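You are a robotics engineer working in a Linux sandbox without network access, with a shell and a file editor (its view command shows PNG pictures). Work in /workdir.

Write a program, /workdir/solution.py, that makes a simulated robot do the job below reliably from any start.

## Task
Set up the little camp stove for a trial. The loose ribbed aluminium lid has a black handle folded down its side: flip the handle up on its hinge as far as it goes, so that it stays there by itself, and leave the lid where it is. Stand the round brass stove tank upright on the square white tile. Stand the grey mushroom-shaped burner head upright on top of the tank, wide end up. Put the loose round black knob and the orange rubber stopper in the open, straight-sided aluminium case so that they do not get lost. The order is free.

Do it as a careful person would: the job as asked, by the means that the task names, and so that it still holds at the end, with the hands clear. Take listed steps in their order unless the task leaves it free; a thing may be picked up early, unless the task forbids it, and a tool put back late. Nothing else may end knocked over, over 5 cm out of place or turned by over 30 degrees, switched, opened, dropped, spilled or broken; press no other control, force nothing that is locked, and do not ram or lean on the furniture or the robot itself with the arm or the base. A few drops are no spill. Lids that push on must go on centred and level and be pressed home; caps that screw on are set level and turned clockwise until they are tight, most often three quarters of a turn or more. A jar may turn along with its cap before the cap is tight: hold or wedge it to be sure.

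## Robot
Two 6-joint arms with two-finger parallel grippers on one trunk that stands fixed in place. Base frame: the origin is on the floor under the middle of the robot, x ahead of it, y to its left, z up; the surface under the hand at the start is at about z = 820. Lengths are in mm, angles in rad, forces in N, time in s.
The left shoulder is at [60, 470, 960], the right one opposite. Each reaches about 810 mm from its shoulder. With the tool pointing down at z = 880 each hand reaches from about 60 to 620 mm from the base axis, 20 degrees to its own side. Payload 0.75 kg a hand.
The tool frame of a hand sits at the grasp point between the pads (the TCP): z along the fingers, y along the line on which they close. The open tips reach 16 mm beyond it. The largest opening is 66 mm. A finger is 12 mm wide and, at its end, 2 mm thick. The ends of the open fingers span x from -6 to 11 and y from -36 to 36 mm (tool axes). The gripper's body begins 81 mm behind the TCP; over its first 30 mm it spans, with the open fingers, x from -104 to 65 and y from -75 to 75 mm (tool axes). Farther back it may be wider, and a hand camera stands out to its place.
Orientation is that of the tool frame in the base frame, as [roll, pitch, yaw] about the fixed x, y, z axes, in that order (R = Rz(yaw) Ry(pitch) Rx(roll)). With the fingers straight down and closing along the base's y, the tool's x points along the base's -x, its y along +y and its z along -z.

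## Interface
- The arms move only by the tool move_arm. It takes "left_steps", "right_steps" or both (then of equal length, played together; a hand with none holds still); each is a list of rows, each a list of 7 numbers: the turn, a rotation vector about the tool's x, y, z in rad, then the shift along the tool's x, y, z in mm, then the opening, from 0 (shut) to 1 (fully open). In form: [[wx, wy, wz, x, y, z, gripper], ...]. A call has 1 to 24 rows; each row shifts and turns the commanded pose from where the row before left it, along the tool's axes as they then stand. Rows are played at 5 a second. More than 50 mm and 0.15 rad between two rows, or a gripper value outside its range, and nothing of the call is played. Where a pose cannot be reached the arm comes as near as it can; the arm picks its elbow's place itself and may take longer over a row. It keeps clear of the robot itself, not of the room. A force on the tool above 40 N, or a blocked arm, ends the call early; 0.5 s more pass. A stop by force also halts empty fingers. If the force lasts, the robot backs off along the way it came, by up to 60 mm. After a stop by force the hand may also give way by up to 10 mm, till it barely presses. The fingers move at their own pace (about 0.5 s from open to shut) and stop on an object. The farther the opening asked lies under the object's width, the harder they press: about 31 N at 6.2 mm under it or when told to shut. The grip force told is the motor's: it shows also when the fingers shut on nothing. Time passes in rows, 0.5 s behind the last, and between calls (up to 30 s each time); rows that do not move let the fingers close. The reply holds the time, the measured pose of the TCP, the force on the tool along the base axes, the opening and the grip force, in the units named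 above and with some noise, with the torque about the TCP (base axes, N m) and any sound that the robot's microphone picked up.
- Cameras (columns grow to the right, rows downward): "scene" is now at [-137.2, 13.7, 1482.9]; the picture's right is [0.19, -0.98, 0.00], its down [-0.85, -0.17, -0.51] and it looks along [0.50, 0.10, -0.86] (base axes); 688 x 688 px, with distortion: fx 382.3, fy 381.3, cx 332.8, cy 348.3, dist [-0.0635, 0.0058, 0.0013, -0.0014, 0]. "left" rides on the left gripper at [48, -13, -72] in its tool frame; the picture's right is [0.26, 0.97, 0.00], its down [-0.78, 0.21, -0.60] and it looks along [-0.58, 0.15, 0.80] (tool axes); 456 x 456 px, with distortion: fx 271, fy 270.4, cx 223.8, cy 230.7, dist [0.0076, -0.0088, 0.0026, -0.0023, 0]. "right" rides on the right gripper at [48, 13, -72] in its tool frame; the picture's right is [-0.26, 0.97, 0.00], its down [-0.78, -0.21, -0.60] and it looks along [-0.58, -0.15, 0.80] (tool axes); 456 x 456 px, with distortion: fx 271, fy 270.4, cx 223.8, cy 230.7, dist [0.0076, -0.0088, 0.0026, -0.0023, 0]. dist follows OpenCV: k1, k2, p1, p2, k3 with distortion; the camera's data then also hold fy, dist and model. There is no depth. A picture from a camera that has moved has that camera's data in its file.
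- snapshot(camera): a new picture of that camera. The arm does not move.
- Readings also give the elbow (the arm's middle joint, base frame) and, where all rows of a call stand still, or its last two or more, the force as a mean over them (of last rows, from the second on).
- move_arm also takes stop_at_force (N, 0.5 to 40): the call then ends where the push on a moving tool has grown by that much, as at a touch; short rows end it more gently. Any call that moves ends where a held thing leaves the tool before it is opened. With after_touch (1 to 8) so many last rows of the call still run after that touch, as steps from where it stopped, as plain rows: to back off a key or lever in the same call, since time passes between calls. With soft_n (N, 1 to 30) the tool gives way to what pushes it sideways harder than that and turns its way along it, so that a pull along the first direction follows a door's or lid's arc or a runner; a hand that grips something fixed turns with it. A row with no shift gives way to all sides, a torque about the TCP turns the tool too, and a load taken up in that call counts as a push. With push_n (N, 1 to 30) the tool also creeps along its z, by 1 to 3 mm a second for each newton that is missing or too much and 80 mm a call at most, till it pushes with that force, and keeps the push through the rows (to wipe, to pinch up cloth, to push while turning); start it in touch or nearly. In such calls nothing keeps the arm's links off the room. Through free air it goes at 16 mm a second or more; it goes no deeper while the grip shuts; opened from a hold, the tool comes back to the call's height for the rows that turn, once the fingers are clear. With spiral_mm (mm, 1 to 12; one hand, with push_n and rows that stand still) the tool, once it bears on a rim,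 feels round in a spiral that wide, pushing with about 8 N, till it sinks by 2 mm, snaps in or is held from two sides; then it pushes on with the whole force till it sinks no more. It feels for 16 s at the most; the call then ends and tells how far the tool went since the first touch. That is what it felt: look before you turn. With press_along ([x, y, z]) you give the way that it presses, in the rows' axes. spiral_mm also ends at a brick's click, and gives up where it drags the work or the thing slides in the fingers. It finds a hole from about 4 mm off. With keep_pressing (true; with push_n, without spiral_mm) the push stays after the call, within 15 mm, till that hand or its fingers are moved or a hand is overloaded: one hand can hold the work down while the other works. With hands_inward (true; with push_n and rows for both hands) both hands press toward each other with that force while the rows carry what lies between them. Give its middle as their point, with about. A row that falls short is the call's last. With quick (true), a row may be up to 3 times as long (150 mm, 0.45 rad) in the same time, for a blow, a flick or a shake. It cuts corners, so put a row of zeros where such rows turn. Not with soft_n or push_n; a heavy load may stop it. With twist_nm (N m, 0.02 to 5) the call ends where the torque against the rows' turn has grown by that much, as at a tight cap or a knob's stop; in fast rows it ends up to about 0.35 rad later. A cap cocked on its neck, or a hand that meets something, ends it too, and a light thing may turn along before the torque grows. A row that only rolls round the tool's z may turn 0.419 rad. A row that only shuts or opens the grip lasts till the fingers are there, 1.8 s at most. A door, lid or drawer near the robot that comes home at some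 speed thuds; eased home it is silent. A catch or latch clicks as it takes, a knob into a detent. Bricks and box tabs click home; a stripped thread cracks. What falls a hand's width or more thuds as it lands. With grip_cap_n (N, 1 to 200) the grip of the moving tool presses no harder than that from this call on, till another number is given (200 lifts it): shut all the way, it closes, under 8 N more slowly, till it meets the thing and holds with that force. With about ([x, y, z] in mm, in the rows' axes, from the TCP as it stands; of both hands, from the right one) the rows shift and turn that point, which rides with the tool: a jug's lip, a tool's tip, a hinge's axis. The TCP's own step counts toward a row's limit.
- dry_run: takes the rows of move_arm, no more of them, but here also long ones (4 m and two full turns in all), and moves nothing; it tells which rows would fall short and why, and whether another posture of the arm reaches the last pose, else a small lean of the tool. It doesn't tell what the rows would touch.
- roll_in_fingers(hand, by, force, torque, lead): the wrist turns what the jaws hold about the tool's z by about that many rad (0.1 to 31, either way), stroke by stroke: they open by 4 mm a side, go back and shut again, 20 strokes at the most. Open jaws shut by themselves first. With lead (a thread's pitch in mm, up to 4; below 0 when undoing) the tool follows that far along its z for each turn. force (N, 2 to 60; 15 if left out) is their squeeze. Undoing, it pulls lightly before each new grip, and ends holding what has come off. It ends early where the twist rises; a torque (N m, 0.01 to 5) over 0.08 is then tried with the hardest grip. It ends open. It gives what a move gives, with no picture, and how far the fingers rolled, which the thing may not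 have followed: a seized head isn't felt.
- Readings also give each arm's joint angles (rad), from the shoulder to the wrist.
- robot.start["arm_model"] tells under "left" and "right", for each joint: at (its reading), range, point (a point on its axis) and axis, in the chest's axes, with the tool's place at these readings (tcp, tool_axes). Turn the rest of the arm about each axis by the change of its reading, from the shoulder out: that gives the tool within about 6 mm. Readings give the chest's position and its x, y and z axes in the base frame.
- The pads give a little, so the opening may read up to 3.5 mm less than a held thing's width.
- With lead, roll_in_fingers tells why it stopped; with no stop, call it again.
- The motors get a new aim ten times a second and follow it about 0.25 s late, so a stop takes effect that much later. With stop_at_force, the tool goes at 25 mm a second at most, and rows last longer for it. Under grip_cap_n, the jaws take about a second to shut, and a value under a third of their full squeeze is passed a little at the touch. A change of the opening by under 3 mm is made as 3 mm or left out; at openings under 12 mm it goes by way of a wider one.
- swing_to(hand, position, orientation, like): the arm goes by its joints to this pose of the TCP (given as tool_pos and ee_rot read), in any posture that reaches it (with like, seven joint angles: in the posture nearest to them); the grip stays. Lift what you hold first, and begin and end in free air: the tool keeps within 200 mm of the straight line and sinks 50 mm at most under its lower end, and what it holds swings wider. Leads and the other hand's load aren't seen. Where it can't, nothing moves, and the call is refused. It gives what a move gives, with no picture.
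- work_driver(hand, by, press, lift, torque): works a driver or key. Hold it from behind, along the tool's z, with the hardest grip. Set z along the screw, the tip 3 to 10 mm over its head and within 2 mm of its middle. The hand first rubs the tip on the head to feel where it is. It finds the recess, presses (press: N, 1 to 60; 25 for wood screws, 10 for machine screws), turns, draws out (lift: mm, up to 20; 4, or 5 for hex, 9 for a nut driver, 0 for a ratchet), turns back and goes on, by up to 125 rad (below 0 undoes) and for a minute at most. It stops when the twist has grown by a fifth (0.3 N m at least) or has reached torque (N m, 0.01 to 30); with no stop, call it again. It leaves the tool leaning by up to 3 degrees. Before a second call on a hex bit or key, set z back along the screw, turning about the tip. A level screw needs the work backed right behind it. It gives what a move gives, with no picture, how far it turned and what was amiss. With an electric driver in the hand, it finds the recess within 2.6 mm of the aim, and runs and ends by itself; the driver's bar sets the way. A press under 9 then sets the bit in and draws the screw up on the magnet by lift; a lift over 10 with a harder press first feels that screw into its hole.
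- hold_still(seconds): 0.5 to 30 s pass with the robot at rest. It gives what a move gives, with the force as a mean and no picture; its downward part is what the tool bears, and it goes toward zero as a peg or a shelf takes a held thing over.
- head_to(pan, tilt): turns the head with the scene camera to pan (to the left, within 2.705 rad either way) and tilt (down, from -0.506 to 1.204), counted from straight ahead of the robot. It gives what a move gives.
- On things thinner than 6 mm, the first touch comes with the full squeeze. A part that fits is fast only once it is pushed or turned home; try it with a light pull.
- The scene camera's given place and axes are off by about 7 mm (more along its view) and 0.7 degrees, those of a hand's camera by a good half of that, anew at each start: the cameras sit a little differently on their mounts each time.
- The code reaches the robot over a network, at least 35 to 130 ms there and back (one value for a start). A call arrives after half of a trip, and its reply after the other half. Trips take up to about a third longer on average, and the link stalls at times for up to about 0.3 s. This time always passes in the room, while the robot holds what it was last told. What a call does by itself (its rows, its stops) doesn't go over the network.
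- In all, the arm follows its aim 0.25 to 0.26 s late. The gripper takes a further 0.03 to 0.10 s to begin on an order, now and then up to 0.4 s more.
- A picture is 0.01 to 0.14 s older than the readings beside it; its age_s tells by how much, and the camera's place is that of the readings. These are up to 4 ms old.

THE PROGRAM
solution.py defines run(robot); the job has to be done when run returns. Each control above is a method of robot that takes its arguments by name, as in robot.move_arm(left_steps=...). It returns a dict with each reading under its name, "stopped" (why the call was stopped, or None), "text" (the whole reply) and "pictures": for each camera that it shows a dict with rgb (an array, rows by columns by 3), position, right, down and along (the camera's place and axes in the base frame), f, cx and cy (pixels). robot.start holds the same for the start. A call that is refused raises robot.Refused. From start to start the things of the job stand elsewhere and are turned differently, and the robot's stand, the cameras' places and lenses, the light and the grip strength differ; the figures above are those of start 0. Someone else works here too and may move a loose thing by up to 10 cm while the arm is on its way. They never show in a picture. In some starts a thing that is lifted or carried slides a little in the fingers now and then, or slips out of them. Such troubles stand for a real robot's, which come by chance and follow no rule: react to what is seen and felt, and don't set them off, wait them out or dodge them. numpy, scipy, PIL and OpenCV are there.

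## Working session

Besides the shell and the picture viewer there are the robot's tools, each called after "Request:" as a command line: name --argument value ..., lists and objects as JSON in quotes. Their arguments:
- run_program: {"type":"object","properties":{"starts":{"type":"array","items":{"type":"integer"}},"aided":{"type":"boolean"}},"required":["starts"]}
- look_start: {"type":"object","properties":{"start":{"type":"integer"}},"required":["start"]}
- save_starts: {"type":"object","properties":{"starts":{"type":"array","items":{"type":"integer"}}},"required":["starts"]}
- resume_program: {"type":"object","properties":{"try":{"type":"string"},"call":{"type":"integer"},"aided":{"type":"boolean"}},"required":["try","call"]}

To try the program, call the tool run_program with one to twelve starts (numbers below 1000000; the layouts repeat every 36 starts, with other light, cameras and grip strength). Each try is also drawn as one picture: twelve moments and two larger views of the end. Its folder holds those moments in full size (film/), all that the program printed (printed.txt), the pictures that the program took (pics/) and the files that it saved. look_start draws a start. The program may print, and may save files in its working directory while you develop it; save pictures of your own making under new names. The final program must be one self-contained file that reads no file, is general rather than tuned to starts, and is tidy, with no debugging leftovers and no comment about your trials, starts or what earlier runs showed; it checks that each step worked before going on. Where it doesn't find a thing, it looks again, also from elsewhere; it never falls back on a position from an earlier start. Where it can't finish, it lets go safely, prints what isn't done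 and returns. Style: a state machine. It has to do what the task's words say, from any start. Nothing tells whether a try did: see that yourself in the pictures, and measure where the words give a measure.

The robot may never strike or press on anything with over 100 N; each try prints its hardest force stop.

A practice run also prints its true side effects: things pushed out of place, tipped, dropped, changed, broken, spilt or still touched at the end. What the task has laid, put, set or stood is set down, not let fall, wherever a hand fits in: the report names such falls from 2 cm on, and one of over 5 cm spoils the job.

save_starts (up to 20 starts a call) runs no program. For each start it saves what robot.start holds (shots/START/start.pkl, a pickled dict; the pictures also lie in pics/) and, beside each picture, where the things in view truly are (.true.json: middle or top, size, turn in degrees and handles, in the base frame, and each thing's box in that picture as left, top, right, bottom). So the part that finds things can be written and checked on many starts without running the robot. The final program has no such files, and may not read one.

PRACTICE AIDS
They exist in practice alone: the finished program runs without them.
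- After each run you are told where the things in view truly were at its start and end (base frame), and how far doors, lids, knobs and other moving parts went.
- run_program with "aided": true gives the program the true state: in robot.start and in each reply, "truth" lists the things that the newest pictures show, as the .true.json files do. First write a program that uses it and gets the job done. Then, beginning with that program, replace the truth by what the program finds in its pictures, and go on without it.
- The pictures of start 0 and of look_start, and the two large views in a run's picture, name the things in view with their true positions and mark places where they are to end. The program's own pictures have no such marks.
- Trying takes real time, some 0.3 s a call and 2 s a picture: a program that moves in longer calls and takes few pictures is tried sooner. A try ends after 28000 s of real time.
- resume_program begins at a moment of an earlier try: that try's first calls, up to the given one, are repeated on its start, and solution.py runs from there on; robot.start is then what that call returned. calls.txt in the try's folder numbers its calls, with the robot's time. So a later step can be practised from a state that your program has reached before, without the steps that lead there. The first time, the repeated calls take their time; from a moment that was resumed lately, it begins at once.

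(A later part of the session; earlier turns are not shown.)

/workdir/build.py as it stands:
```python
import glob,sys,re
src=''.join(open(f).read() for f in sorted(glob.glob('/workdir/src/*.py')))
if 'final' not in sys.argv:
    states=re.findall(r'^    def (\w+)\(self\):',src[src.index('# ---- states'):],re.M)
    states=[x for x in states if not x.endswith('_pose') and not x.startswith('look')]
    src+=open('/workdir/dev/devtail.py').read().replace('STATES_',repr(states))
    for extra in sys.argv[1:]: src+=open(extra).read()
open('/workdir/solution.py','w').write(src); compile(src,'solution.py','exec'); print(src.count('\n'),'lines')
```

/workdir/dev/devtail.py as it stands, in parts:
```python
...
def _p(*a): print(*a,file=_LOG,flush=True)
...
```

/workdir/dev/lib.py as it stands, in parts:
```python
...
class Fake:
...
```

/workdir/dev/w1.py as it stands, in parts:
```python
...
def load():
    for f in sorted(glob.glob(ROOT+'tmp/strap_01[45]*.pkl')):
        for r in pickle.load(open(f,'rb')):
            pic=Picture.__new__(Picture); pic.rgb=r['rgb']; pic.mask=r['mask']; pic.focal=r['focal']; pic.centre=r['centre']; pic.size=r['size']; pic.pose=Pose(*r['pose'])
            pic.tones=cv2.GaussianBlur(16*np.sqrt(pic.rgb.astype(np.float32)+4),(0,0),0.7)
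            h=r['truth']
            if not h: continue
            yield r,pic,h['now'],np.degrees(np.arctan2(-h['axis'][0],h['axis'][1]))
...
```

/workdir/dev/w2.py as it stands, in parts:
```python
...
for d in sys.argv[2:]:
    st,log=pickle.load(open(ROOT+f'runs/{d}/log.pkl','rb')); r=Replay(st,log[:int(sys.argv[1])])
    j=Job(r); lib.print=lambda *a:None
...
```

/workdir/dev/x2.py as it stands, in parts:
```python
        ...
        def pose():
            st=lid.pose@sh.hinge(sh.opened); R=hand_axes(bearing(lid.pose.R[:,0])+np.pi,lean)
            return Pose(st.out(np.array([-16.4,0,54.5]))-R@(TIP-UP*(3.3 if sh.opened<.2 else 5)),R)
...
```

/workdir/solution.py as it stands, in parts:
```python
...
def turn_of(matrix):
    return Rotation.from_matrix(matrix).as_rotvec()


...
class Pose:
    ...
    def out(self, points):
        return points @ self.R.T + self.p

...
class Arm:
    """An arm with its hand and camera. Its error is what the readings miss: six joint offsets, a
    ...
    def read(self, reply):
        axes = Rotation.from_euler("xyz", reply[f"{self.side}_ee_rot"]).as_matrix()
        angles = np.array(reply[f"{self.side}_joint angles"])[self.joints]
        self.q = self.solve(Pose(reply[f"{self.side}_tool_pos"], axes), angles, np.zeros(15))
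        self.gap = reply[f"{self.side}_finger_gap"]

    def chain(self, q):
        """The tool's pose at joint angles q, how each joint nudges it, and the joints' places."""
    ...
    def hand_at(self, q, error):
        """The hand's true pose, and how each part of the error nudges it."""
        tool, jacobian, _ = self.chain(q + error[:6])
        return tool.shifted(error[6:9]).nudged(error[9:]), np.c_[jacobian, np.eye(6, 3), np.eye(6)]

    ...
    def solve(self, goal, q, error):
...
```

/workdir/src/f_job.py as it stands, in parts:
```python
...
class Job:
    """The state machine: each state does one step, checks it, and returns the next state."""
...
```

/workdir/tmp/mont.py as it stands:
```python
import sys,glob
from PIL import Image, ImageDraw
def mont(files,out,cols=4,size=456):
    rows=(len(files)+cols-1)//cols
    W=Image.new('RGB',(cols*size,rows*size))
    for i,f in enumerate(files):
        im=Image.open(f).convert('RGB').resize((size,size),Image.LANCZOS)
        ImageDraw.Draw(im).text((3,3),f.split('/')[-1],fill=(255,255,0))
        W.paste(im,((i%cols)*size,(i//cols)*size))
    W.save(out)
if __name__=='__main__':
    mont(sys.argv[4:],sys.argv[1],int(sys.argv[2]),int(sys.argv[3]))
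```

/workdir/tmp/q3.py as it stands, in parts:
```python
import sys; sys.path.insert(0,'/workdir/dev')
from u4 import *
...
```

```bash
cd /workdir && for s in 1090 1089 1088; do echo == $s;  awk '/VIEW_HANDLE/{f=1} f' runs/019_start$s/log.txt | cut -c1-130 | grep -v "est  \|true ti\|look scene\|open [0-9]*.0 ->\|SURVEY\|CHOOSE\|at \[ 2[34][0-9]"; done | head -170
```

```text
== 1090
#5 t=21.4 cpu=12 VIEW_HANDLE lid
#5 t=21.4 cpu=12 REACH_HANDLE lid
   plan 17.7 right (np.float64(3.141592653589793), np.float64(-0.05)) 0.73
    #6 r at [ 358.5 -157.8  942. ] miss [1.3 3.6 9.4] ang 1.3 gap 40.0 F [-12.2, -12.8, -4.0]
    #7 r at [ 360.8 -154.1  950.2] miss [-1.  -0.2  1.2] ang 0.6 gap 40.0 F [0.5, 0.3, -7.8]
  #8 look right: li85
    strap True open 0.0 yaw -167.5 true -0.0 -167.3 [390.0, -150.0, 849.0]
    #9 r at [ 359.3 -150.3  912.5] miss [-0.5 -4.2 -5.1] ang 0.7 gap 24.0 F [2.9, 1.8, 6.1]
    #10 r at [ 357.9 -153.2  908.2] miss [ 1.  -1.3 -0.8] ang 0.3 gap 24.0 F [1.9, 2.4, 6.2]
    #11 r at [ 358.9 -154.1  906.6] miss [-0.  -0.4  0.8] ang 0.3 gap 24.0 F [2.0, 3.5, 6.9]
  #12 look right: li80
    strap True open 0.0 yaw -167.5 true -0.0 -167.3 [390.0, -150.0, 849.0]
#12 t=35.1 cpu=14 SWING lid
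    #13 r at [ 360.  -154.6  892.7] miss [-1.4  0.  -1.3] ang 0.6 gap 24.0 F [2.8, 4.5, 8.5]
    #14 r at [ 359.9 -154.7  892.7] miss [-1.4  0.1 -1.3] ang 0.5 gap 24.0 F [-11.6, -12.4, 1.1]
    #15 r at [ 359.9 -154.6  892.7] miss [-1.3  0.  -1.3] ang 0.5 gap 24.0 F [-2.0, -3.7, 6.1]
    #17 r at [ 309.8 -168.3  886. ] miss [-0.7  3.1  4.7] ang 0.9 gap 2.6 F [7.1, 13.7, -5.7]
    #18 r at [ 309.8 -166.9  887.7] miss [-0.8  1.7  0. ] ang 0.5 gap 2.6 F [5.1, 9.8, -6.5]
    #22 r at [ 296.9 -167.7  902.8] miss [-0.2  0.5  2.3] ang 0.4 gap 24.3 F [5.4, 8.0, -7.3]
    #23 r at [ 279.8 -170.7  925.2] miss [ 1.6 -0.5 -3.1] ang 0.4 gap 24.3 F [7.2, 12.5, -5.6]
    strap False open 41.8 yaw -167.5 true 43.2 -166.1 [391.0, -142.0, 849.0]
#26 t=58.9 cpu=17 VIEW_HANDLE lid
    #27 r at [ 333.9 -224.8  904.7] miss [-1.7  1.2  2.9] ang 1.0 gap 65.6 F [-9.4, -8.6, 1.8]
  #28 look right: ti73 ta99 li81 ca88 st53 kn98 he47 ; he46
    strap True open 43.4 yaw -164.6 true 43.2 -166.1 [391.0, -142.0, 849.0]
#28 t=66.9 cpu=27 REACH_HANDLE lid
   plan 5.6 right (np.float64(3.141592653589793), np.float64(-0.3)) 0.83
    #29 r at [ 339.5 -154.4  940.6] miss [-0.8 -2.   0.6] ang 0.6 gap 39.4 F [-15.2, -12.8, -4.0]
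  #30 look right: li95 kn96
    strap True open 43.4 yaw -165.8 true 43.2 -166.1 [391.0, -142.0, 849.0]
    #31 r at [ 328.8 -156.6  904.1] miss [-3.3 -1.3 -4.8] ang 0.5 gap 23.4 F [2.4, 1.8, 6.3]
    #32 r at [ 325.1 -158.1  898.4] miss [0.4 0.2 0.8] ang 0.4 gap 23.4 F [3.4, 2.8, 5.8]
  #33 look right: li91 kn96
    strap False open 43.4 yaw -165.8 true 43.2 -166.1 [391.0, -142.0, 849.0]
#33 t=84.9 cpu=28 SWING lid
    #34 r at [ 321.5 -158.1  882.3] miss [-0.7 -1.1  1.6] ang 0.2 gap 23.4 F [4.6, 2.4, 5.4]
    #35 r at [ 320.8 -158.6  883.3] miss [-0.  -0.6  0.6] ang 0.1 gap 23.4 F [15.1, 13.9, -4.5]
    #37 r at [ 284.5 -168.3  855.9] miss [-0.9 -1.3 -4.6] ang 0.7 gap 2.6 F [1.8, 2.3, 5.7]
    #38 r at [ 282.7 -169.9  847.9] miss [0.8 0.3 0.4] ang 0.1 gap 2.6 F [1.4, 1.5, 5.6]
    #42 r at [ 272.6 -172.   863.1] miss [-0.6  0.1  1.2] ang 0.5 gap 24.3 F [7.4, 11.6, -7.9]
    #43 r at [ 261.  -174.8  884.4] miss [-0.7 -0.3  0.2] ang 0.2 gap 24.3 F [6.9, 11.6, -7.0]
    strap True open 90.2 yaw -164.4 true 90.0 -165.0 [392.0, -136.0, 849.0]
#45 t=107.8 cpu=31 VIEW_HANDLE lid
    #46 r at [ 319.9 -228.   885.2] miss [0.  2.4 1.1] ang 0.9 gap 65.9 F [-9.8, -9.3, 1.1]
  #47 look right: ti66 ta92 li81 ca85 st100 he65 ; he51
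    strap True open 91.9 yaw -161.7 true 90.0 -165.0 [392.0, -136.0, 849.0]
#47 t=115.9 cpu=42 REACH_HANDLE lid
   plan 0.4 right (np.float64(3.141592653589793), np.float64(0.0)) 0.0
    #48 r at [ 294.5 -166.7  909.4] miss [-1.1  0.2 -0.5] ang 0.4 gap 40.0 F [-9.4, -13.0, -2.2]
  #49 look right: li79 kn99
    strap True open 91.9 yaw -164.2 true 90.0 -165.0 [392.0, -136.0, 849.0]
    #50 r at [ 292.5 -160.6  872.5] miss [-0.6 -1.7  0.4] ang 0.2 gap 24.0 F [0.4, -0.4, 5.7]
    #51 r at [ 290.7 -162.4  870.1] miss [1.3 0.1 2.8] ang 0.2 gap 24.0 F [11.4, 13.1, -3.7]
    #52 r at [ 291.5 -162.   873.1] miss [ 0.5 -0.3 -0.2] ang 0.3 gap 24.0 F [-1.2, 1.7, -8.9]
  #53 look right: li83 kn93
    strap True open 91.9 yaw -164.1 true 90.0 -165.0 [392.0, -136.0, 849.0]
   before press 90.0
#54 t=136.7 cpu=44 PRESS lid
    #56 r at [ 293.9 -162.   862.7] miss [-2.2 -0.7 -3.4] ang 0.6 gap 0.0 F [1.1, 3.5, 7.3]
    #57 r at [ 293.2 -163.   859.8] miss [-1.5  0.2 -0.5] ang 0.3 gap 0.0 F [-1.6, -3.1, 7.6]
  #58 look right: kn94
    #59 r at [ 290.4 -164.2  867.1] miss [2.3 1.  4.6] ang 0.7 gap 0.0 F [-0.7, -2.2, -9.7]
    #60 r at [ 290.3 -164.6  897.9] miss [-0.1  0.4 -0.8] ang 0.2 gap 0.0 F [0.9, -0.4, -9.2]
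    strap True open 90.4 yaw -161.8 true 90.0 -162.6 [391.0, -134.0, 849.0]
== 1089
#4 t=20.5 cpu=13 VIEW_HANDLE lid
#4 t=20.5 cpu=13 REACH_HANDLE lid
   plan 17.7 right (np.float64(3.141592653589793), np.float64(-0.05)) 0.73
    #5 r at [ 351.5 -203.5  944.9] miss [-1.7  3.3  6.4] ang 0.9 gap 40.0 F [-9.8, -10.6, -2.4]
    #6 r at [ 350.4 -199.6  952.4] miss [-0.5 -0.6 -1.1] ang 0.2 gap 40.0 F [0.7, -1.5, -7.9]
  #7 look right: li67 ; li85
    strap False open 0.0 yaw -168.3 true -0.0 -167.3 [390.0, -200.0, 849.0]
    #8 r at [ 347.9 -200.7  908.8] miss [ 1.5 -1.2 -1.4] ang 0.3 gap 24.0 F [-0.7, 0.9, 5.9]
    #9 r at [ 348.8 -202.2  905.3] miss [0.6 0.3 2.1] ang 0.5 gap 24.0 F [-10.4, -7.9, -1.1]
    #10 r at [ 350.  -202.1  909.5] miss [-0.7  0.2 -2.1] ang 0.4 gap 24.0 F [2.3, 2.3, -7.4]
  #11 look right: li64 ; li80
    strap True open 0.0 yaw -167.9 true -0.0 -167.3 [390.0, -200.0, 849.0]
    #12 r at [ 351.1 -203.4  907.3] miss [-0.4  0.3  0.1] ang 0.2 gap 24.0 F [-10.8, -7.9, 0.2]
  #13 look right: li72 ; li81
    strap True open 0.0 yaw -167.7 true -0.0 -167.3 [390.0, -200.0, 849.0]
#13 t=36.7 cpu=18 SWING lid
    #14 r at [ 349.9 -203.6  893.1] miss [-0.  -0.1 -1.7] ang 0.4 gap 24.0 F [2.6, 2.4, 6.2]
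    #15 r at [ 350.  -203.4  892.8] miss [-0.2 -0.3 -1.4] ang 0.3 gap 23.7 F [1.7, 0.4, 10.4]
    #17 r at [ 300.9 -215.3  890.2] miss [0.1 1.2 0.9] ang 0.3 gap 3.0 F [6.5, 7.3, -3.5]
    #18 r at [ 300.9 -214.9  887.2] miss [0.1 0.9 0.9] ang 0.3 gap 3.0 F [-1.4, -2.0, 4.1]
    #22 r at [ 287.4 -219.5  899. ] miss [0.9 1.5 2.5] ang 0.6 gap 24.0 F [4.3, 5.9, -7.5]
    #23 r at [ 272.8 -221.1  919.9] miss [-0.9 -1.5 -1.5] ang 0.5 gap 24.0 F [5.5, 8.9, -5.0]
    strap False open 41.8 yaw -167.7 true 44.6 -166.7 [392.0, -189.0, 849.0]
#25 t=58.6 cpu=22 VIEW_HANDLE lid
    #26 r at [ 322.3 -270.2  907.6] miss [2.  1.2 0.3] ang 0.8 gap 65.6 F [-8.9, -6.4, 0.9]
  #27 look right: ti36 ta29 li80 ca76 st45 ; ti100 ta96 li84 ca87 st100
    strap True open 43.9 yaw -165.7 true 44.6 -166.7 [392.0, -189.0, 849.0]
#27 t=66.8 cpu=26 REACH_HANDLE lid
   plan 6.6 right (np.float64(3.141592653589793), np.float64(-0.3)) 0.82
    #28 r at [ 332.5 -198.4  940.1] miss [-1.6 -1.3  1. ] ang 0.3 gap 39.6 F [-12.4, -9.3, -3.0]
  #29 look right: li93 kn97
    strap True open 43.9 yaw -165.7 true 44.6 -166.7 [392.0, -189.0, 849.0]
    #30 r at [ 321.4 -201.3  901.5] miss [-2.9 -1.1 -2.5] ang 0.6 gap 23.6 F [1.9, 1.8, 5.4]
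    #31 r at [ 318.2 -201.4  898.7] miss [ 0.3 -1.   0.3] ang 0.3 gap 23.6 F [3.2, 0.2, 5.2]
  #32 look right: li89 kn99
    strap False open 43.9 yaw -165.7 true 44.6 -166.7 [392.0, -189.0, 849.0]
#32 t=80.6 cpu=28 SWING lid
    #33 r at [ 314.2 -203.6  883.4] miss [-0.3 -0.1  0.3] ang 0.6 gap 23.6 F [1.7, 0.3, 4.7]
    #35 r at [ 279.2 -213.9  853.5] miss [-0.6  0.9 -2. ] ang 0.7 gap 2.7 F [1.7, 2.2, 5.8]
    #36 r at [ 277.5 -213.3  847.7] miss [1.1 0.3 0.8] ang 0.2 gap 2.7 F [-1.6, -4.0, 4.7]
    #40 r at [ 265.9 -214.6  865.3] miss [ 1.1 -0.3 -0.5] ang 0.5 gap 24.3 F [6.5, 8.7, -6.3]
    #41 r at [ 252.6 -218.4  884.9] miss [1.3 0.8 2.2] ang 0.4 gap 24.3 F [4.2, 6.0, -7.4]
    strap True open 90.0 yaw -164.6 true 90.0 -165.0 [391.0, -180.0, 849.0]
#43 t=102.2 cpu=32 VIEW_HANDLE lid
    #44 r at [ 311.7 -271.6  886.3] miss [-0.4  2.1  0.5] ang 0.9 gap 65.9 F [-9.4, -5.4, 1.6]
  #45 look right: ti100 ta96 li90 ca83 st100 kn100 he84
    strap True open 90.6 yaw -162.0 true 90.0 -165.0 [391.0, -180.0, 849.0]
#45 t=110.7 cpu=35 REACH_HANDLE lid
   plan 1.9 right (np.float64(3.141592653589793), np.float64(0.0)) 0.0
    #46 r at [ 288.9 -209.5  911.4] miss [-3.8 -1.8 -1.2] ang 0.9 gap 39.9 F [-7.2, -9.4, -1.2]
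    #47 r at [ 287.6 -208.6  912.6] miss [-2.5 -2.7 -2.4] ang 0.7 gap 39.9 F [8.3, 8.2, -4.8]
    #48 r at [ 284.3 -209.6  910.9] miss [ 0.8 -1.8 -0.7] ang 0.5 gap 39.9 F [8.3, 9.3, -2.4]
  #49 look right: li84 kn99
    strap True open 90.6 yaw -164.3 true 90.0 -165.0 [391.0, -180.0, 849.0]
    #50 r at [ 283.4 -208.9  872.8] miss [0.7 2.  1.5] ang 0.5 gap 23.9 F [2.2, 0.7, 6.2]
    #51 r at [ 283.8 -207.5  873.5] miss [0.3 0.5 0.8] ang 0.2 gap 23.9 F [-1.1, -1.4, -5.7]
  #52 look right: li84 kn98
    strap True open 90.6 yaw -164.3 true 90.0 -165.0 [391.0, -180.0, 849.0]
   before press 90.0
#53 t=124.4 cpu=37 PRESS lid
    #55 r at [ 283.  -206.2  860.3] miss [ 0.4 -0.9 -0.9] ang 0.3 gap 0.0 F [1.6, 2.5, 8.2]
  #56 look right: kn99
    #57 r at [ 282.9 -206.7  869.7] miss [-0.   0.5  1.8] ang 0.2 gap 0.0 F [1.2, 0.8, -8.5]
    #58 r at [ 282.7 -207.6  899.8] miss [ 0.3  0.8 -0.2] ang 0.2 gap 0.0 F [-0.2, -0.2, -9.2]
    strap True open 89.7 yaw -161.9 true 89.9 -162.5 [389.0, -178.0, 849.0]
== 1088
#4 t=19.9 cpu=14 VIEW_HANDLE lid
#4 t=19.9 cpu=14 REACH_HANDLE lid
   plan 17.7 right (np.float64(3.141592653589793), np.float64(-0.05)) 0.73
    #5 r at [ 350.3 -108.3  940.2] miss [ 1.2  1.7 11.1] ang 1.3 gap 40.0 F [-10.6, -14.5, -3.7]
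    #6 r at [ 351.5 -106.7  951. ] miss [0.1 0.1 0.3] ang 0.3 gap 40.0 F [1.0, 1.0, -8.1]
  #7 look right: li86
    strap True open 0.0 yaw -167.6 true -0.0 -167.3 [390.0, -100.0, 849.0]
    #8 r at [ 350.1 -106.2  909. ] miss [-0.4 -0.3 -1.5] ang 0.3 gap 24.0 F [2.7, 1.8, 6.4]
    #9 r at [ 349.8 -106.5  906.9] miss [-0.1 -0.1  0.6] ang 0.3 gap 24.0 F [1.5, 1.0, 6.2]
  #10 look right: li78
    strap True open 0.0 yaw -167.6 true -0.0 -167.3 [390.0, -100.0, 849.0]
#10 t=33.4 cpu=15 SWING lid
    #11 r at [ 348.2 -105.7  892.5] miss [ 1.  -0.8 -1.1] ang 0.5 gap 24.0 F [1.7, 0.3, 7.5]
    #12 r at [ 348.2 -105.6  892.5] miss [ 1.  -0.9 -1.1] ang 0.3 gap 24.0 F [-8.3, -9.6, 3.5]
    #13 r at [ 348.3 -105.5  892.4] miss [ 0.9 -1.  -1. ] ang 0.3 gap 24.0 F [-13.0, -13.4, 3.8]
    #15 r at [ 301.2 -119.2  888.4] miss [-1.   2.1  2.7] ang 0.5 gap 3.0 F [5.5, 9.5, -5.5]
    #16 r at [ 300.  -118.1  888.7] miss [ 0.1  1.1 -0.6] ang 0.6 gap 3.0 F [-2.1, -6.5, 3.8]
    #20 r at [ 286.6 -120.4  901.8] miss [ 1.  -0.7  2.1] ang 0.4 gap 24.0 F [6.3, 11.5, -6.1]
    #21 r at [ 271.2 -123.8  922. ] miss [-0.1 -0.  -0.9] ang 0.1 gap 24.0 F [5.4, 12.2, -5.3]
    strap False open 41.8 yaw -167.6 true 43.1 -166.7 [392.0, -95.0, 849.0]
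#24 t=59.0 cpu=19 VIEW_HANDLE lid
    #26 l at [292.3 -37.2 895.2] miss [ 1.4 -2.5 14. ] ang 1.9 gap 66.0 F [-9.4, 19.5, -1.6]
    #27 l at [291.5 -38.5 895.8] miss [ 2.2 -1.2 13.5] ang 1.7 gap 66.0 F [5.0, -12.6, -3.2]
    #28 l at [293.1 -40.9 911.2] miss [ 0.6  1.2 -2. ] ang 0.4 gap 66.0 F [4.7, -10.4, -2.9]
  #29 look left: li88 kn96
    strap True open 41.4 yaw -167.5 true 43.1 -166.7 [392.0, -95.0, 849.0]
#29 t=71.0 cpu=22 REACH_HANDLE lid
   plan 17.7 right (np.float64(3.141592653589793), np.float64(0.2)) 0.48
    #32 r at [ 295.4 -117.9  940. ] miss [0.6 4.  5.3] ang 1.3 gap 39.5 F [-5.7, -12.4, -0.5]
    #33 r at [ 295.9 -113.   944.7] miss [ 0.2 -1.   0.6] ang 0.4 gap 39.5 F [0.9, 0.5, -6.3]
  #34 look right: li79 kn94
    strap False open 41.4 yaw -167.4 true 43.1 -166.7 [392.0, -95.0, 849.0]
    #35 r at [ 305.6 -108.7  904.2] miss [-0.2 -3.6 -2. ] ang 0.8 gap 23.5 F [0.4, 3.3, 5.4]
    #36 r at [ 306.1 -110.4  902.8] miss [-0.7 -1.9 -0.6] ang 0.5 gap 23.5 F [1.2, 2.6, 3.1]
    #37 r at [ 305.6 -112.2  901.5] miss [-0.3 -0.1  0.7] ang 0.1 gap 23.5 F [2.2, 3.7, 2.7]
  #38 look right: li71 kn97
    strap False open 41.4 yaw -167.4 true 43.1 -166.7 [392.0, -95.0, 849.0]
#38 t=91.7 cpu=24 SWING lid
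```

```bash
cd /workdir && f=""; for s in 1090 1089 1088 1083 1082 1086; do n=$(grep -A6 "PRESS lid" runs/019_start$s/log.txt | grep -m1 "look right" | sed 's/ *#\([0-9]*\).*/\1/'); f="$f runs/019_start$s/ov$(printf %03d $n)_right.jpg"; grep "before press" runs/019_start$s/log.txt;  grep -A9 "PRESS lid" runs/019_start$s/log.txt | cut -c1-120; done; python3 tmp/mont.py tmp/m1.png 3 420 $f
```

```text
   before press 90.0
#54 t=136.7 cpu=44 PRESS lid
    open 0.0 -> 0.0
    #56 r at [ 293.9 -162.   862.7] miss [-2.2 -0.7 -3.4] ang 0.6 gap 0.0 F [1.1, 3.5, 7.3]
    #57 r at [ 293.2 -163.   859.8] miss [-1.5  0.2 -0.5] ang 0.3 gap 0.0 F [-1.6, -3.1, 7.6]
  #58 look right: kn94
    #59 r at [ 290.4 -164.2  867.1] miss [2.3 1.  4.6] ang 0.7 gap 0.0 F [-0.7, -2.2, -9.7]
    #60 r at [ 290.3 -164.6  897.9] miss [-0.1  0.4 -0.8] ang 0.2 gap 0.0 F [0.9, -0.4, -9.2]
#60 t=145.8 cpu=44 SURVEY lid
    #61 r at [ 240.  -430.2 1058.8] miss [0.  0.2 1.2] ang 1.1 gap 65.9 F [3.2, 2.3, -8.3]
  #62 look scene: ti100 ta100 li94 ca76 st100 kn100 he98
   before press 90.0
#53 t=124.4 cpu=37 PRESS lid
    open 0.0 -> 0.0
    #55 r at [ 283.  -206.2  860.3] miss [ 0.4 -0.9 -0.9] ang 0.3 gap 0.0 F [1.6, 2.5, 8.2]
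  #56 look right: kn99
    #57 r at [ 282.9 -206.7  869.7] miss [-0.   0.5  1.8] ang 0.2 gap 0.0 F [1.2, 0.8, -8.5]
    #58 r at [ 282.7 -207.6  899.8] miss [ 0.3  0.8 -0.2] ang 0.2 gap 0.0 F [-0.2, -0.2, -9.2]
#58 t=132.1 cpu=37 SURVEY lid
    #59 r at [ 239.  -430.4 1059.3] miss [1.  0.4 0.7] ang 0.7 gap 66.0 F [0.7, 2.0, -8.9]
  #60 look scene: ti100 ta91 li92 ca85 st100 kn100 he87
    strap True open 89.7 yaw -161.9 true 89.9 -162.5 [389.0, -178.0, 849.0]
   before press 89.9
#92 t=202.3 cpu=42 PRESS lid
    open 0.0 -> 0.0
    #94 r at [ 282.2 -117.   859.9] miss [ 0.2  0.1 -0.6] ang 0.3 gap 0.0 F [0.8, -0.9, 7.0]
  #95 look right: kn93
    #96 r at [ 282.6 -116.   870.8] miss [-0.9 -1.2  1.3] ang 0.2 gap 0.0 F [3.8, 4.1, -7.1]
    #97 r at [ 281.7 -117.2  899.7] miss [0.8 1.  1.1] ang 0.2 gap 0.0 F [-0.1, -0.5, -9.6]
#97 t=210.6 cpu=42 SURVEY lid
    #98 r at [ 238.7 -430.5 1060. ] miss [ 1.3  0.5 -0. ] ang 1.1 gap 66.0 F [2.5, 2.6, -6.6]
  #99 look scene: ti100 ta100 li98 ca78 st100 kn100 he93
    strap True open 91.1 yaw -165.9 true 90.0 -166.7 [393.0, -91.0, 849.0]
   before press 90.0
#75 t=174.3 cpu=46 PRESS lid
    open 0.0 -> 0.0
    #77 r at [ 342.  -107.4  860.1] miss [ 0.5 -0.1 -0.7] ang 0.1 gap 0.0 F [2.4, 2.7, 8.5]
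  #78 look right: kn98
    #79 r at [ 340.7 -108.2  869.4] miss [0.7 1.4 2.5] ang 0.1 gap 0.0 F [-0.4, -2.7, -8.7]
    #80 r at [ 340.7 -108.5  899. ] miss [0.1 0.3 0.4] ang 0.3 gap 0.0 F [-0.6, -1.1, -9.7]
#80 t=182.7 cpu=46 SURVEY lid
    #81 r at [ 238.3 -431.4 1059.7] miss [1.7 1.4 0.3] ang 1.2 gap 65.9 F [1.6, 2.5, -8.0]
  #82 look scene: ti100 ta98 li97 ca96 st100 kn97 he91
    strap True open 90.3 yaw -163.3 true 90.0 -164.3 [451.0, -86.0, 849.0]
   before press 90.0
#61 t=147.0 cpu=37 PRESS lid
    open 0.0 -> 0.0
    #63 r at [ 330.  -108.3  859.3] miss [ 1.  -0.4  0. ] ang 0.3 gap 0.0 F [0.4, 0.7, 5.9]
  #64 look right: kn93
    #65 r at [ 329.5 -109.2  868.7] miss [0.8 0.8 2.9] ang 0.2 gap 0.0 F [-0.8, -0.5, -9.8]
    #66 r at [ 329.7 -109.9  899.6] miss [-0.2  0.8 -0.9] ang 0.2 gap 0.0 F [-1.2, -1.5, -9.6]
#66 t=155.4 cpu=37 SURVEY lid
    #67 r at [ 240.  -432.4 1059.4] miss [0.  2.4 0.6] ang 1.3 gap 65.8 F [2.1, 2.9, -8.8]
  #68 look scene: ti100 ta12 li97 ca88 st100 kn97 he75 ; ta46
    strap True open 90.5 yaw -166.4 true 90.0 -167.3 [443.0, -90.0, 849.0]
   before press 90.0
#71 t=161.6 cpu=43 PRESS lid
    open 0.0 -> 0.0
    #73 r at [ 336.1 -218.9  860.3] miss [-1.   0.4 -0.8] ang 0.3 gap 0.0 F [2.0, 1.2, 8.5]
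  #74 look right: ta99 kn91
    #75 r at [ 335.4 -219.4  869.6] miss [ 0.5 -0.   3. ] ang 0.2 gap 0.0 F [0.7, 1.7, -8.3]
    #76 r at [ 335.6 -219.1  901. ] miss [-0.3 -0.4 -1.4] ang 0.3 gap 0.0 F [-0.9, 1.3, -9.7]
#76 t=169.4 cpu=44 SURVEY lid
    #77 r at [ 238.  -430.8 1061.1] miss [ 2.   0.8 -1.1] ang 0.4 gap 65.8 F [1.6, 1.8, -7.2]
  #78 look scene: ti100 ta96 li98 ca87 st100 kn100 he90
    strap True open 89.7 yaw -165.6 true 90.0 -165.5 [447.0, -193.0, 849.0]
```

View /workdir/tmp/m1.png

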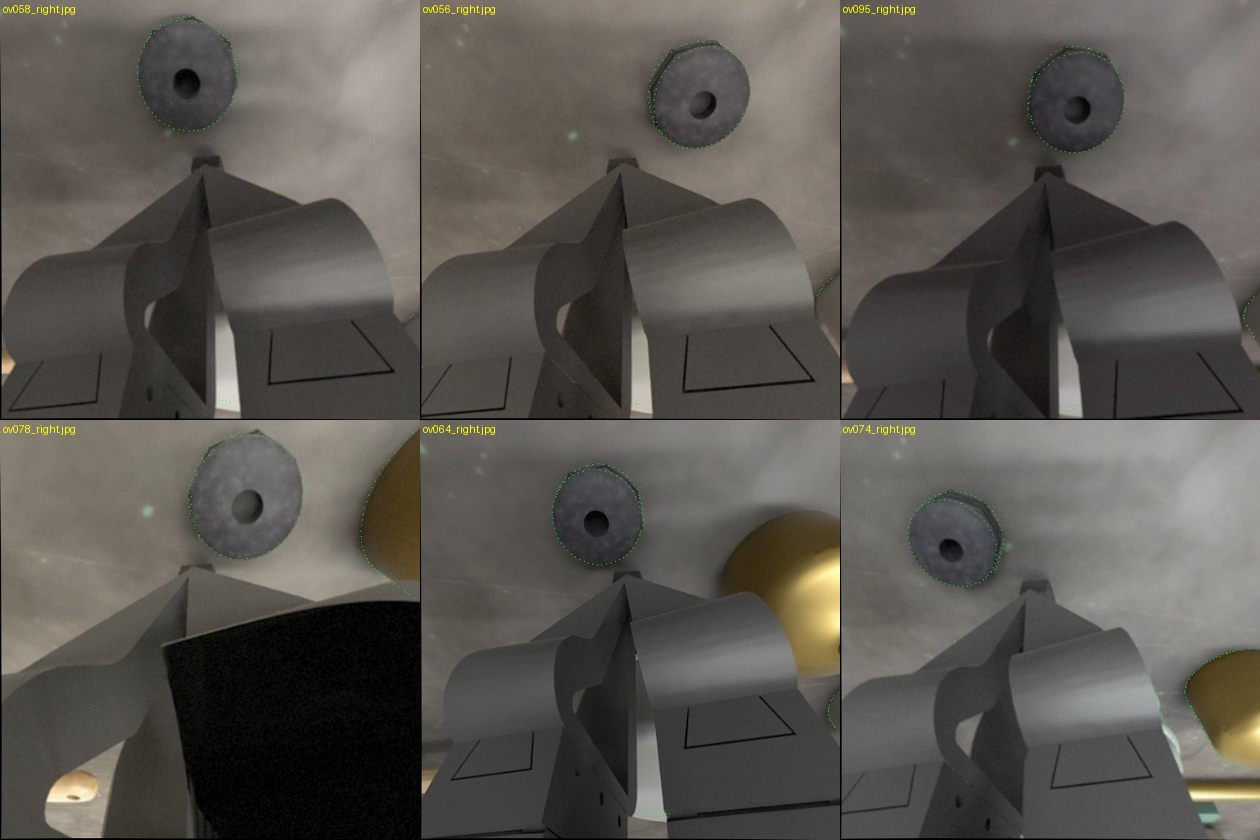

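```bash
cd /workdir && cat > dev/replay3.py <<'E'
# replays runs with their own solution.py; collects the hand poses after each look
import sys,os,pickle,tempfile
os.environ['OMP_NUM_THREADS']='1'
ROOT='/workdir/'
class Done(BaseException): pass
class Replay:
    Refused=RuntimeError
    def __init__(s,st,log): s.start=st; s.log=log; s.n=0
    def __getattr__(s,name):
        def call(**k):
            if s.n>=len(s.log) or s.log[s.n][0]!=name: raise Done()
            rep=s.log[s.n][2]; s.n+=1
            return rep
        return call
for d in sys.argv[1:]:
    os.chdir(tempfile.mkdtemp()); ns={}
    exec(open(ROOT+f'runs/{d}/solution.py').read(),ns)
    st,log=pickle.load(open(ROOT+f'runs/{d}/log.pkl','rb')); r=Replay(st,log); out=[]
    f0=ns['World'].look
    def lk(w,cam,data=None):
        pic=f0(w,cam,data); a=w.arms.get(cam)
        if a: out.append(dict(n=r.n,side=cam,q=a.q.copy(),error=a.error.copy(),held=a.held and a.held.name,seen=[t.name for t in w.seen],trail=a.trail.copy(),
            things={n:(t.pose.p.copy(),t.pose.R.copy()) for n,t in w.things.items() if t.pose},mount=(a.mount.p.copy(),a.mount.R.copy()),gap=a.gap,grip=a.held and (a.held.grip.p.copy(),a.held.grip.R.copy())))
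        return pic
    ns['World'].look=lk; ns['print']=lambda *a,**k:None
    try: ns['run'](r)
    except Done: pass
    pickle.dump(out,open(ROOT+f'tmp/hands_{d}.pkl','wb')); print(d,r.n,len(log),len(out),flush=True)
E
(python3 dev/replay3.py 018_start2026 018_start2024 018_start2017 018_start2018 & python3 dev/replay3.py 018_start2019 018_start2027 019_start1089 019_start1090 019_start1083; wait)
cat > tmp/q4.py <<'E'
import sys; sys.path.insert(0,'/workdir/dev')
from lib import *
for f in sorted(glob.glob(ROOT+'tmp/hands_*.pkl')):
    d=f.split('hands_')[1][:-4]; st,_=pickle.load(open(ROOT+f'runs/{d}/log.pkl','rb')); out=pickle.load(open(f,'rb'))
    for side in('left','right'):
        a=Arm(Fake(st),side); L=[o for o in out if o['side']==side and o['n']>0 and len([s for s in o['seen'] if s!=o['held']])>0]
        if len(L)<6: continue
        rows=[];ys=[]
        for o in L:
            T,J,_=a.chain(o['q']); H=a.hand_at(o['q'],o['error'])[0]; y=np.r_[H.p-T.p,turn_of(H.R@T.R.T)]
            w=np.repeat([1,100.],3); sag=-J[:,1:5]*J[2,1:5]/np.array([500,400,200,200])
            rows.append(np.c_[J,np.eye(6,3),sag]*w[:,None]); ys.append(y*w)
        A=np.concatenate(rows); y=np.concatenate(ys)
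        res=[]
        for n in(9,13):
            P=np.diag(1/np.r_[np.full(6,.04),[4]*3,[.05]*4][:n]**2); x=np.linalg.solve(A[:,:n].T@A[:,:n]+P,A[:,:n].T@y); res.append((A[:,:n]@x-y).std())
        print(d,side,len(L),'rms %.2f %.2f'%tuple(res),'off',np.degrees(x[:6]),'sag',np.degrees(x[9:]))
E
python3 tmp/q4.py
```

```text
018_start2019 206 206 41
018_start2026 211 211 43
018_start2027 247 247 51
018_start2024 206 206 41
019_start1089 60 60 12
018_start2017 214 214 43
019_start1090 62 62 11
019_start1083 82 82 15
018_start2018 247 247 51
018_start2017 left 27 rms 0.36 0.33 off [ 0.69  0.25  0.05 -0.64  1.42 -1.45] sag [0.16 0.15 0.33 0.61]
018_start2017 right 14 rms 0.51 0.41 off [-0.41  0.37  0.05  0.92  2.59 -3.89] sag [-0.53 -0.31  0.18  0.73]
018_start2018 left 37 rms 0.42 0.41 off [ 0.88  0.05 -0.31 -2.81  2.06 -0.71] sag [ 0.01  0.25 -1.41  0.21]
018_start2018 right 10 rms 0.48 0.46 off [-0.82  0.44 -0.5   1.85  0.69  5.16] sag [-0.2   0.23  0.75  0.25]
018_start2019 left 34 rms 0.57 0.52 off [ 1.1   0.15 -0.75 -4.09  1.28 -0.73] sag [ 0.29  0.93 -0.28 -0.82]
018_start2024 left 34 rms 0.79 0.73 off [ 1.11 -0.64  1.19 -3.97  2.35 -1.26] sag [ 1.03 -1.14 -2.87  0.31]
018_start2026 left 35 rms 0.36 0.36 off [-0.41 -0.19  0.09  2.04  0.7  -0.54] sag [ 0.12 -0.03  0.06 -0.01]
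018_start2026 right 6 rms 0.69 0.64 off [ 1.12 -0.96  1.29 -2.1  -3.15  1.49] sag [-0.09 -0.09  2.17 -0.42]
018_start2027 left 36 rms 0.52 0.41 off [ 2.43 -0.13  0.06 -5.63 -3.44 -1.84] sag [ 0.36 -0.53  3.73  1.2 ]
018_start2027 right 11 rms 0.47 0.38 off [-0.13  0.47 -0.2  -0.6  -0.32 -0.97] sag [-0.6   1.09  0.7   0.28]
019_start1083 right 13 rms 0.40 0.40 off [-1.41 -0.1   0.34  5.63 -0.76 -1.17] sag [-0.11 -0.02  0.26 -0.1 ]
019_start1089 right 10 rms 0.86 0.84 off [ 0.63 -1.25  1.23 -2.55 -1.97 -0.48] sag [ 1.07 -0.61  0.95  0.11]
019_start1090 right 9 rms 0.70 0.66 off [ 0.67 -0.3   0.47 -2.37 -3.19  0.51] sag [-0.08  0.02  1.68 -0.84]
```

```bash
cd /workdir && cat > dev/x6.py <<'E'

# handle only, with the lid's true place at each stage; the last swing falls short
def _choose(self):
    self.thing=self.things['lid']
    if self.handle_open or self.tries['lid']>=6: return None
    return self.view_handle
_choose.__name__='choose'; Job.choose=_choose
Job.undone=lambda self:[]
_in={'on':False}
def _tell(a,what):
    if not _in['on']: return
    _TRUTH.clear()
    for c in ('scene',a.side):
        rep=a.robot.snapshot(camera=c)
        if c==a.side: cv2.imwrite(f'st{a.robot.n:03d}.jpg',rep['pictures'][c]['rgb'][...,::-1])
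    h=_TRUTH.get('handle',{})
    _p('      TRUE',a.robot.n,what,h.get('now'),h.get('centre'),_TRUTH.get('lid',{}).get('centre'),h.get('axis'))
_f=Arm.follow
def _follow(a,path,**o):
    if _in['on'] and len(path)>10:
        k=len(path)//3
        for part in (path[:k],path[k:2*k],path[2*k:]): _f(a,part,**o); _tell(a,'swing part')
    else: _f(a,path,**o); _tell(a,'follow')
Arm.follow=_follow
_o=Arm.open_to
def _open(a,x): _o(a,x); _tell(a,f'open {x}')
Arm.open_to=_open
_sw=Job.swing
def _swing(self):
    if self.thing.shape.opened>0.3: self.plan=self.plan._replace(swing=self.plan.swing-0.15)
    _in['on']=True
    try: return _sw(self)
    finally: _in['on']=False
_swing.__name__='swing'; Job.swing=_swing
_pr=Job.press
def _press(self):
    _in['on']=True
    try: return _pr(self)
    finally: _in['on']=False
_press.__name__='press'; Job.press=_press
E
python3 build.py dev/x6.py
```

```text
1798 lines
```

Request:
run_program --starts '[1089,1090]' --aided true

```text
start 1089: the program ran to its end; ended at 141 s after 119 calls; force stops 0; side effects: none; picture: runs/020_start1089/film.png
truly, at the start (base frame, mm): stove case handle middle [338.0, -212.0, 860.0], turned to -0.0 degrees (shut 0.0, open 90.0); stove knob middle [254.0, -181.0, 829.0], turned 102.0 degrees; ribbed stove case middle [384.0, -11.0, 857.0], turned -7.0 degrees; rubber stopper middle [271.0, -3.0, 833.0], turned 142.0 degrees; small brass stove tank middle [250.0, -78.0, 853.0], turned -9.0 degrees; glue drip tile middle [295.0, 230.0, 823.0], turned 117.0 degrees; stove burner head middle [357.0, 118.0, 845.0], turned -113.0 degrees; ribbed stove case cover middle [390.0, -200.0, 849.0], turned -90.0 degrees; brass hand pump middle [530.0, -30.0, 830.0], turned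 90.0 degrees; pump plunger middle [530.0, -100.0, 830.0], slid to 0.0 (shut 0.0, open 90.0); wire brush middle [450.0, -420.0, 840.0], turned -82.0 degrees; lighter trigger middle [574.0, -109.0, 829.0], slid to -0.0 (shut 0.0, open 9.0); long gas lighter middle [586.0, -133.0, 829.0], turned -90.0 degrees; fuel valve wheel middle [654.0, 224.0, 989.0], turned to 0.0 degrees (shut 0.0, open 180.0); looped generator tube middle [630.0, 296.0, 1069.0], turned -90.0 degrees; lantern mantle middle [651.0, 281.0, 1088.0], turned -90.0 degrees
truly, at the end (base frame, mm): stove case handle middle [303.0, -205.0, 828.0], turned to 90.0 degrees (shut 0.0, open 90.0); stove knob middle [254.0, -181.0, 829.0], turned 102.0 degrees; ribbed stove case middle [384.0, -11.0, 857.0], turned -7.0 degrees; rubber stopper middle [271.0, -3.0, 833.0], turned 142.0 degrees; small brass stove tank middle [250.0, -78.0, 853.0], turned -9.0 degrees; glue drip tile middle [295.0, 230.0, 823.0], turned 117.0 degrees; stove burner head middle [357.0, 118.0, 845.0], turned -113.0 degrees; wire brush middle [450.0, -420.0, 840.0], turned -82.0 degrees; ribbed stove case cover middle [393.0, -180.0, 849.0], turned -87.0 degrees; filler cap middle [563.0, 297.0, 968.0], turned -90.0 degrees; looped generator tube middle [630.0, 296.0, 1069.0], turned -90.0 degrees; lantern mantle middle [651.0, 324.0, 1089.0], turned -90.0 degrees; generator jam nut middle [642.0, 293.0, 1023.0], turned to 0.0 degrees (shut 0.0, open 1440.0); lantern mantle middle [651.0, 281.0, 1088.0], turned -90.0 degrees
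truly, parts that move: stove case handle turns from 0 (shut) to 90 (open) degrees: -0 at the start, -0 to 90 on the way, 90 at the end; pump plunger slides from 0 (shut) to 90 (open) mm: 0 at the start, 0 to 0 on the way, 0 at the end; lighter trigger slides from 0 (shut) to 9 (open) mm: -0 at the start, -0 to -0 on the way, -0 at the end; fuel valve wheel turns from 0 (shut) to 180 (open) degrees: 0 at the start, 0 to 0 on the way, 0 at the end; generator jam nut turns from 0 (shut) to 1440 (open) degrees: 0 at the start, 0 to 0 on the way, 0 at the end
calls 119 t 140.7 real 230 cpu 41

start 1090: the program ran to its end; ended at 166 s after 131 calls; force stops 0; side effects: none; picture: runs/020_start1090/film.png
truly, at the start (base frame, mm): stove case handle middle [338.0, -161.0, 860.0], turned to -0.0 degrees (shut 0.0, open 90.0); stove knob middle [249.0, -173.0, 829.0], turned 16.0 degrees; ribbed stove case middle [442.0, 57.0, 857.0], turned 89.0 degrees; rubber stopper middle [317.0, 82.0, 833.0], turned 47.0 degrees; small brass stove tank middle [281.0, -12.0, 853.0], turned 33.0 degrees; glue drip tile middle [303.0, 311.0, 823.0], turned 155.0 degrees; stove burner head middle [317.0, 189.0, 845.0], turned -180.0 degrees; ribbed stove case cover middle [390.0, -150.0, 849.0], turned -90.0 degrees; pump plunger middle [530.0, -50.0, 830.0], slid to 0.0 (shut 0.0, open 90.0); brass hand pump middle [530.0, 20.0, 830.0], turned 90.0 degrees; lighter trigger middle [574.0, -59.0, 829.0], slid to -0.0 (shut 0.0, open 9.0); filler cap middle [563.0, 347.0, 968.0], turned -90.0 degrees; long gas lighter middle [586.0, -83.0, 829.0], turned -90.0 degrees; fuel valve wheel middle [654.0, 274.0, 989.0], turned to 0.0 degrees (shut 0.0, open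 180.0); looped generator tube middle [630.0, 346.0, 1069.0], turned -90.0 degrees; wire brush middle [450.0, -370.0, 840.0], turned -82.0 degrees
truly, at the end (base frame, mm): stove case handle middle [303.0, -159.0, 828.0], turned to 90.0 degrees (shut 0.0, open 90.0); stove knob middle [249.0, -173.0, 829.0], turned 16.0 degrees; ribbed stove case middle [442.0, 57.0, 857.0], turned 89.0 degrees; rubber stopper middle [317.0, 82.0, 833.0], turned 47.0 degrees; small brass stove tank middle [281.0, -12.0, 853.0], turned 33.0 degrees; glue drip tile middle [303.0, 311.0, 823.0], turned 155.0 degrees; stove burner head middle [317.0, 189.0, 845.0], turned -180.0 degrees; wire brush middle [450.0, -370.0, 840.0], turned -82.0 degrees; filler cap middle [563.0, 347.0, 968.0], turned -90.0 degrees; ribbed stove case cover middle [392.0, -132.0, 849.0], turned -85.0 degrees; looped generator tube middle [630.0, 346.0, 1069.0], turned -90.0 degrees; generator jam nut middle [642.0, 344.0, 1023.0], turned to 0.0 degrees (shut 0.0, open 1440.0); lantern mantle middle [651.0, 374.0, 1089.0], turned -90.0 degrees; lantern mantle middle [651.0, 331.0, 1088.0], turned -90.0 degrees; pressure lantern middle [640.0, 350.0, 1052.0], turned -90.0 degrees
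truly, parts that move: stove case handle turns from 0 (shut) to 90 (open) degrees: -0 at the start, -0 to 90 on the way, 90 at the end; pump plunger slides from 0 (shut) to 90 (open) mm: 0 at the start, 0 to 0 on the way, 0 at the end; lighter trigger slides from 0 (shut) to 9 (open) mm: -0 at the start, -0 to -0 on the way, -0 at the end; fuel valve wheel turns from 0 (shut) to 180 (open) degrees: 0 at the start, 0 to 0 on the way, 0 at the end; generator jam nut turns from 0 (shut) to 1440 (open) degrees: 0 at the start, 0 to 0 on the way, 0 at the end
calls 131 t 165.9 real 272 cpu 51
```

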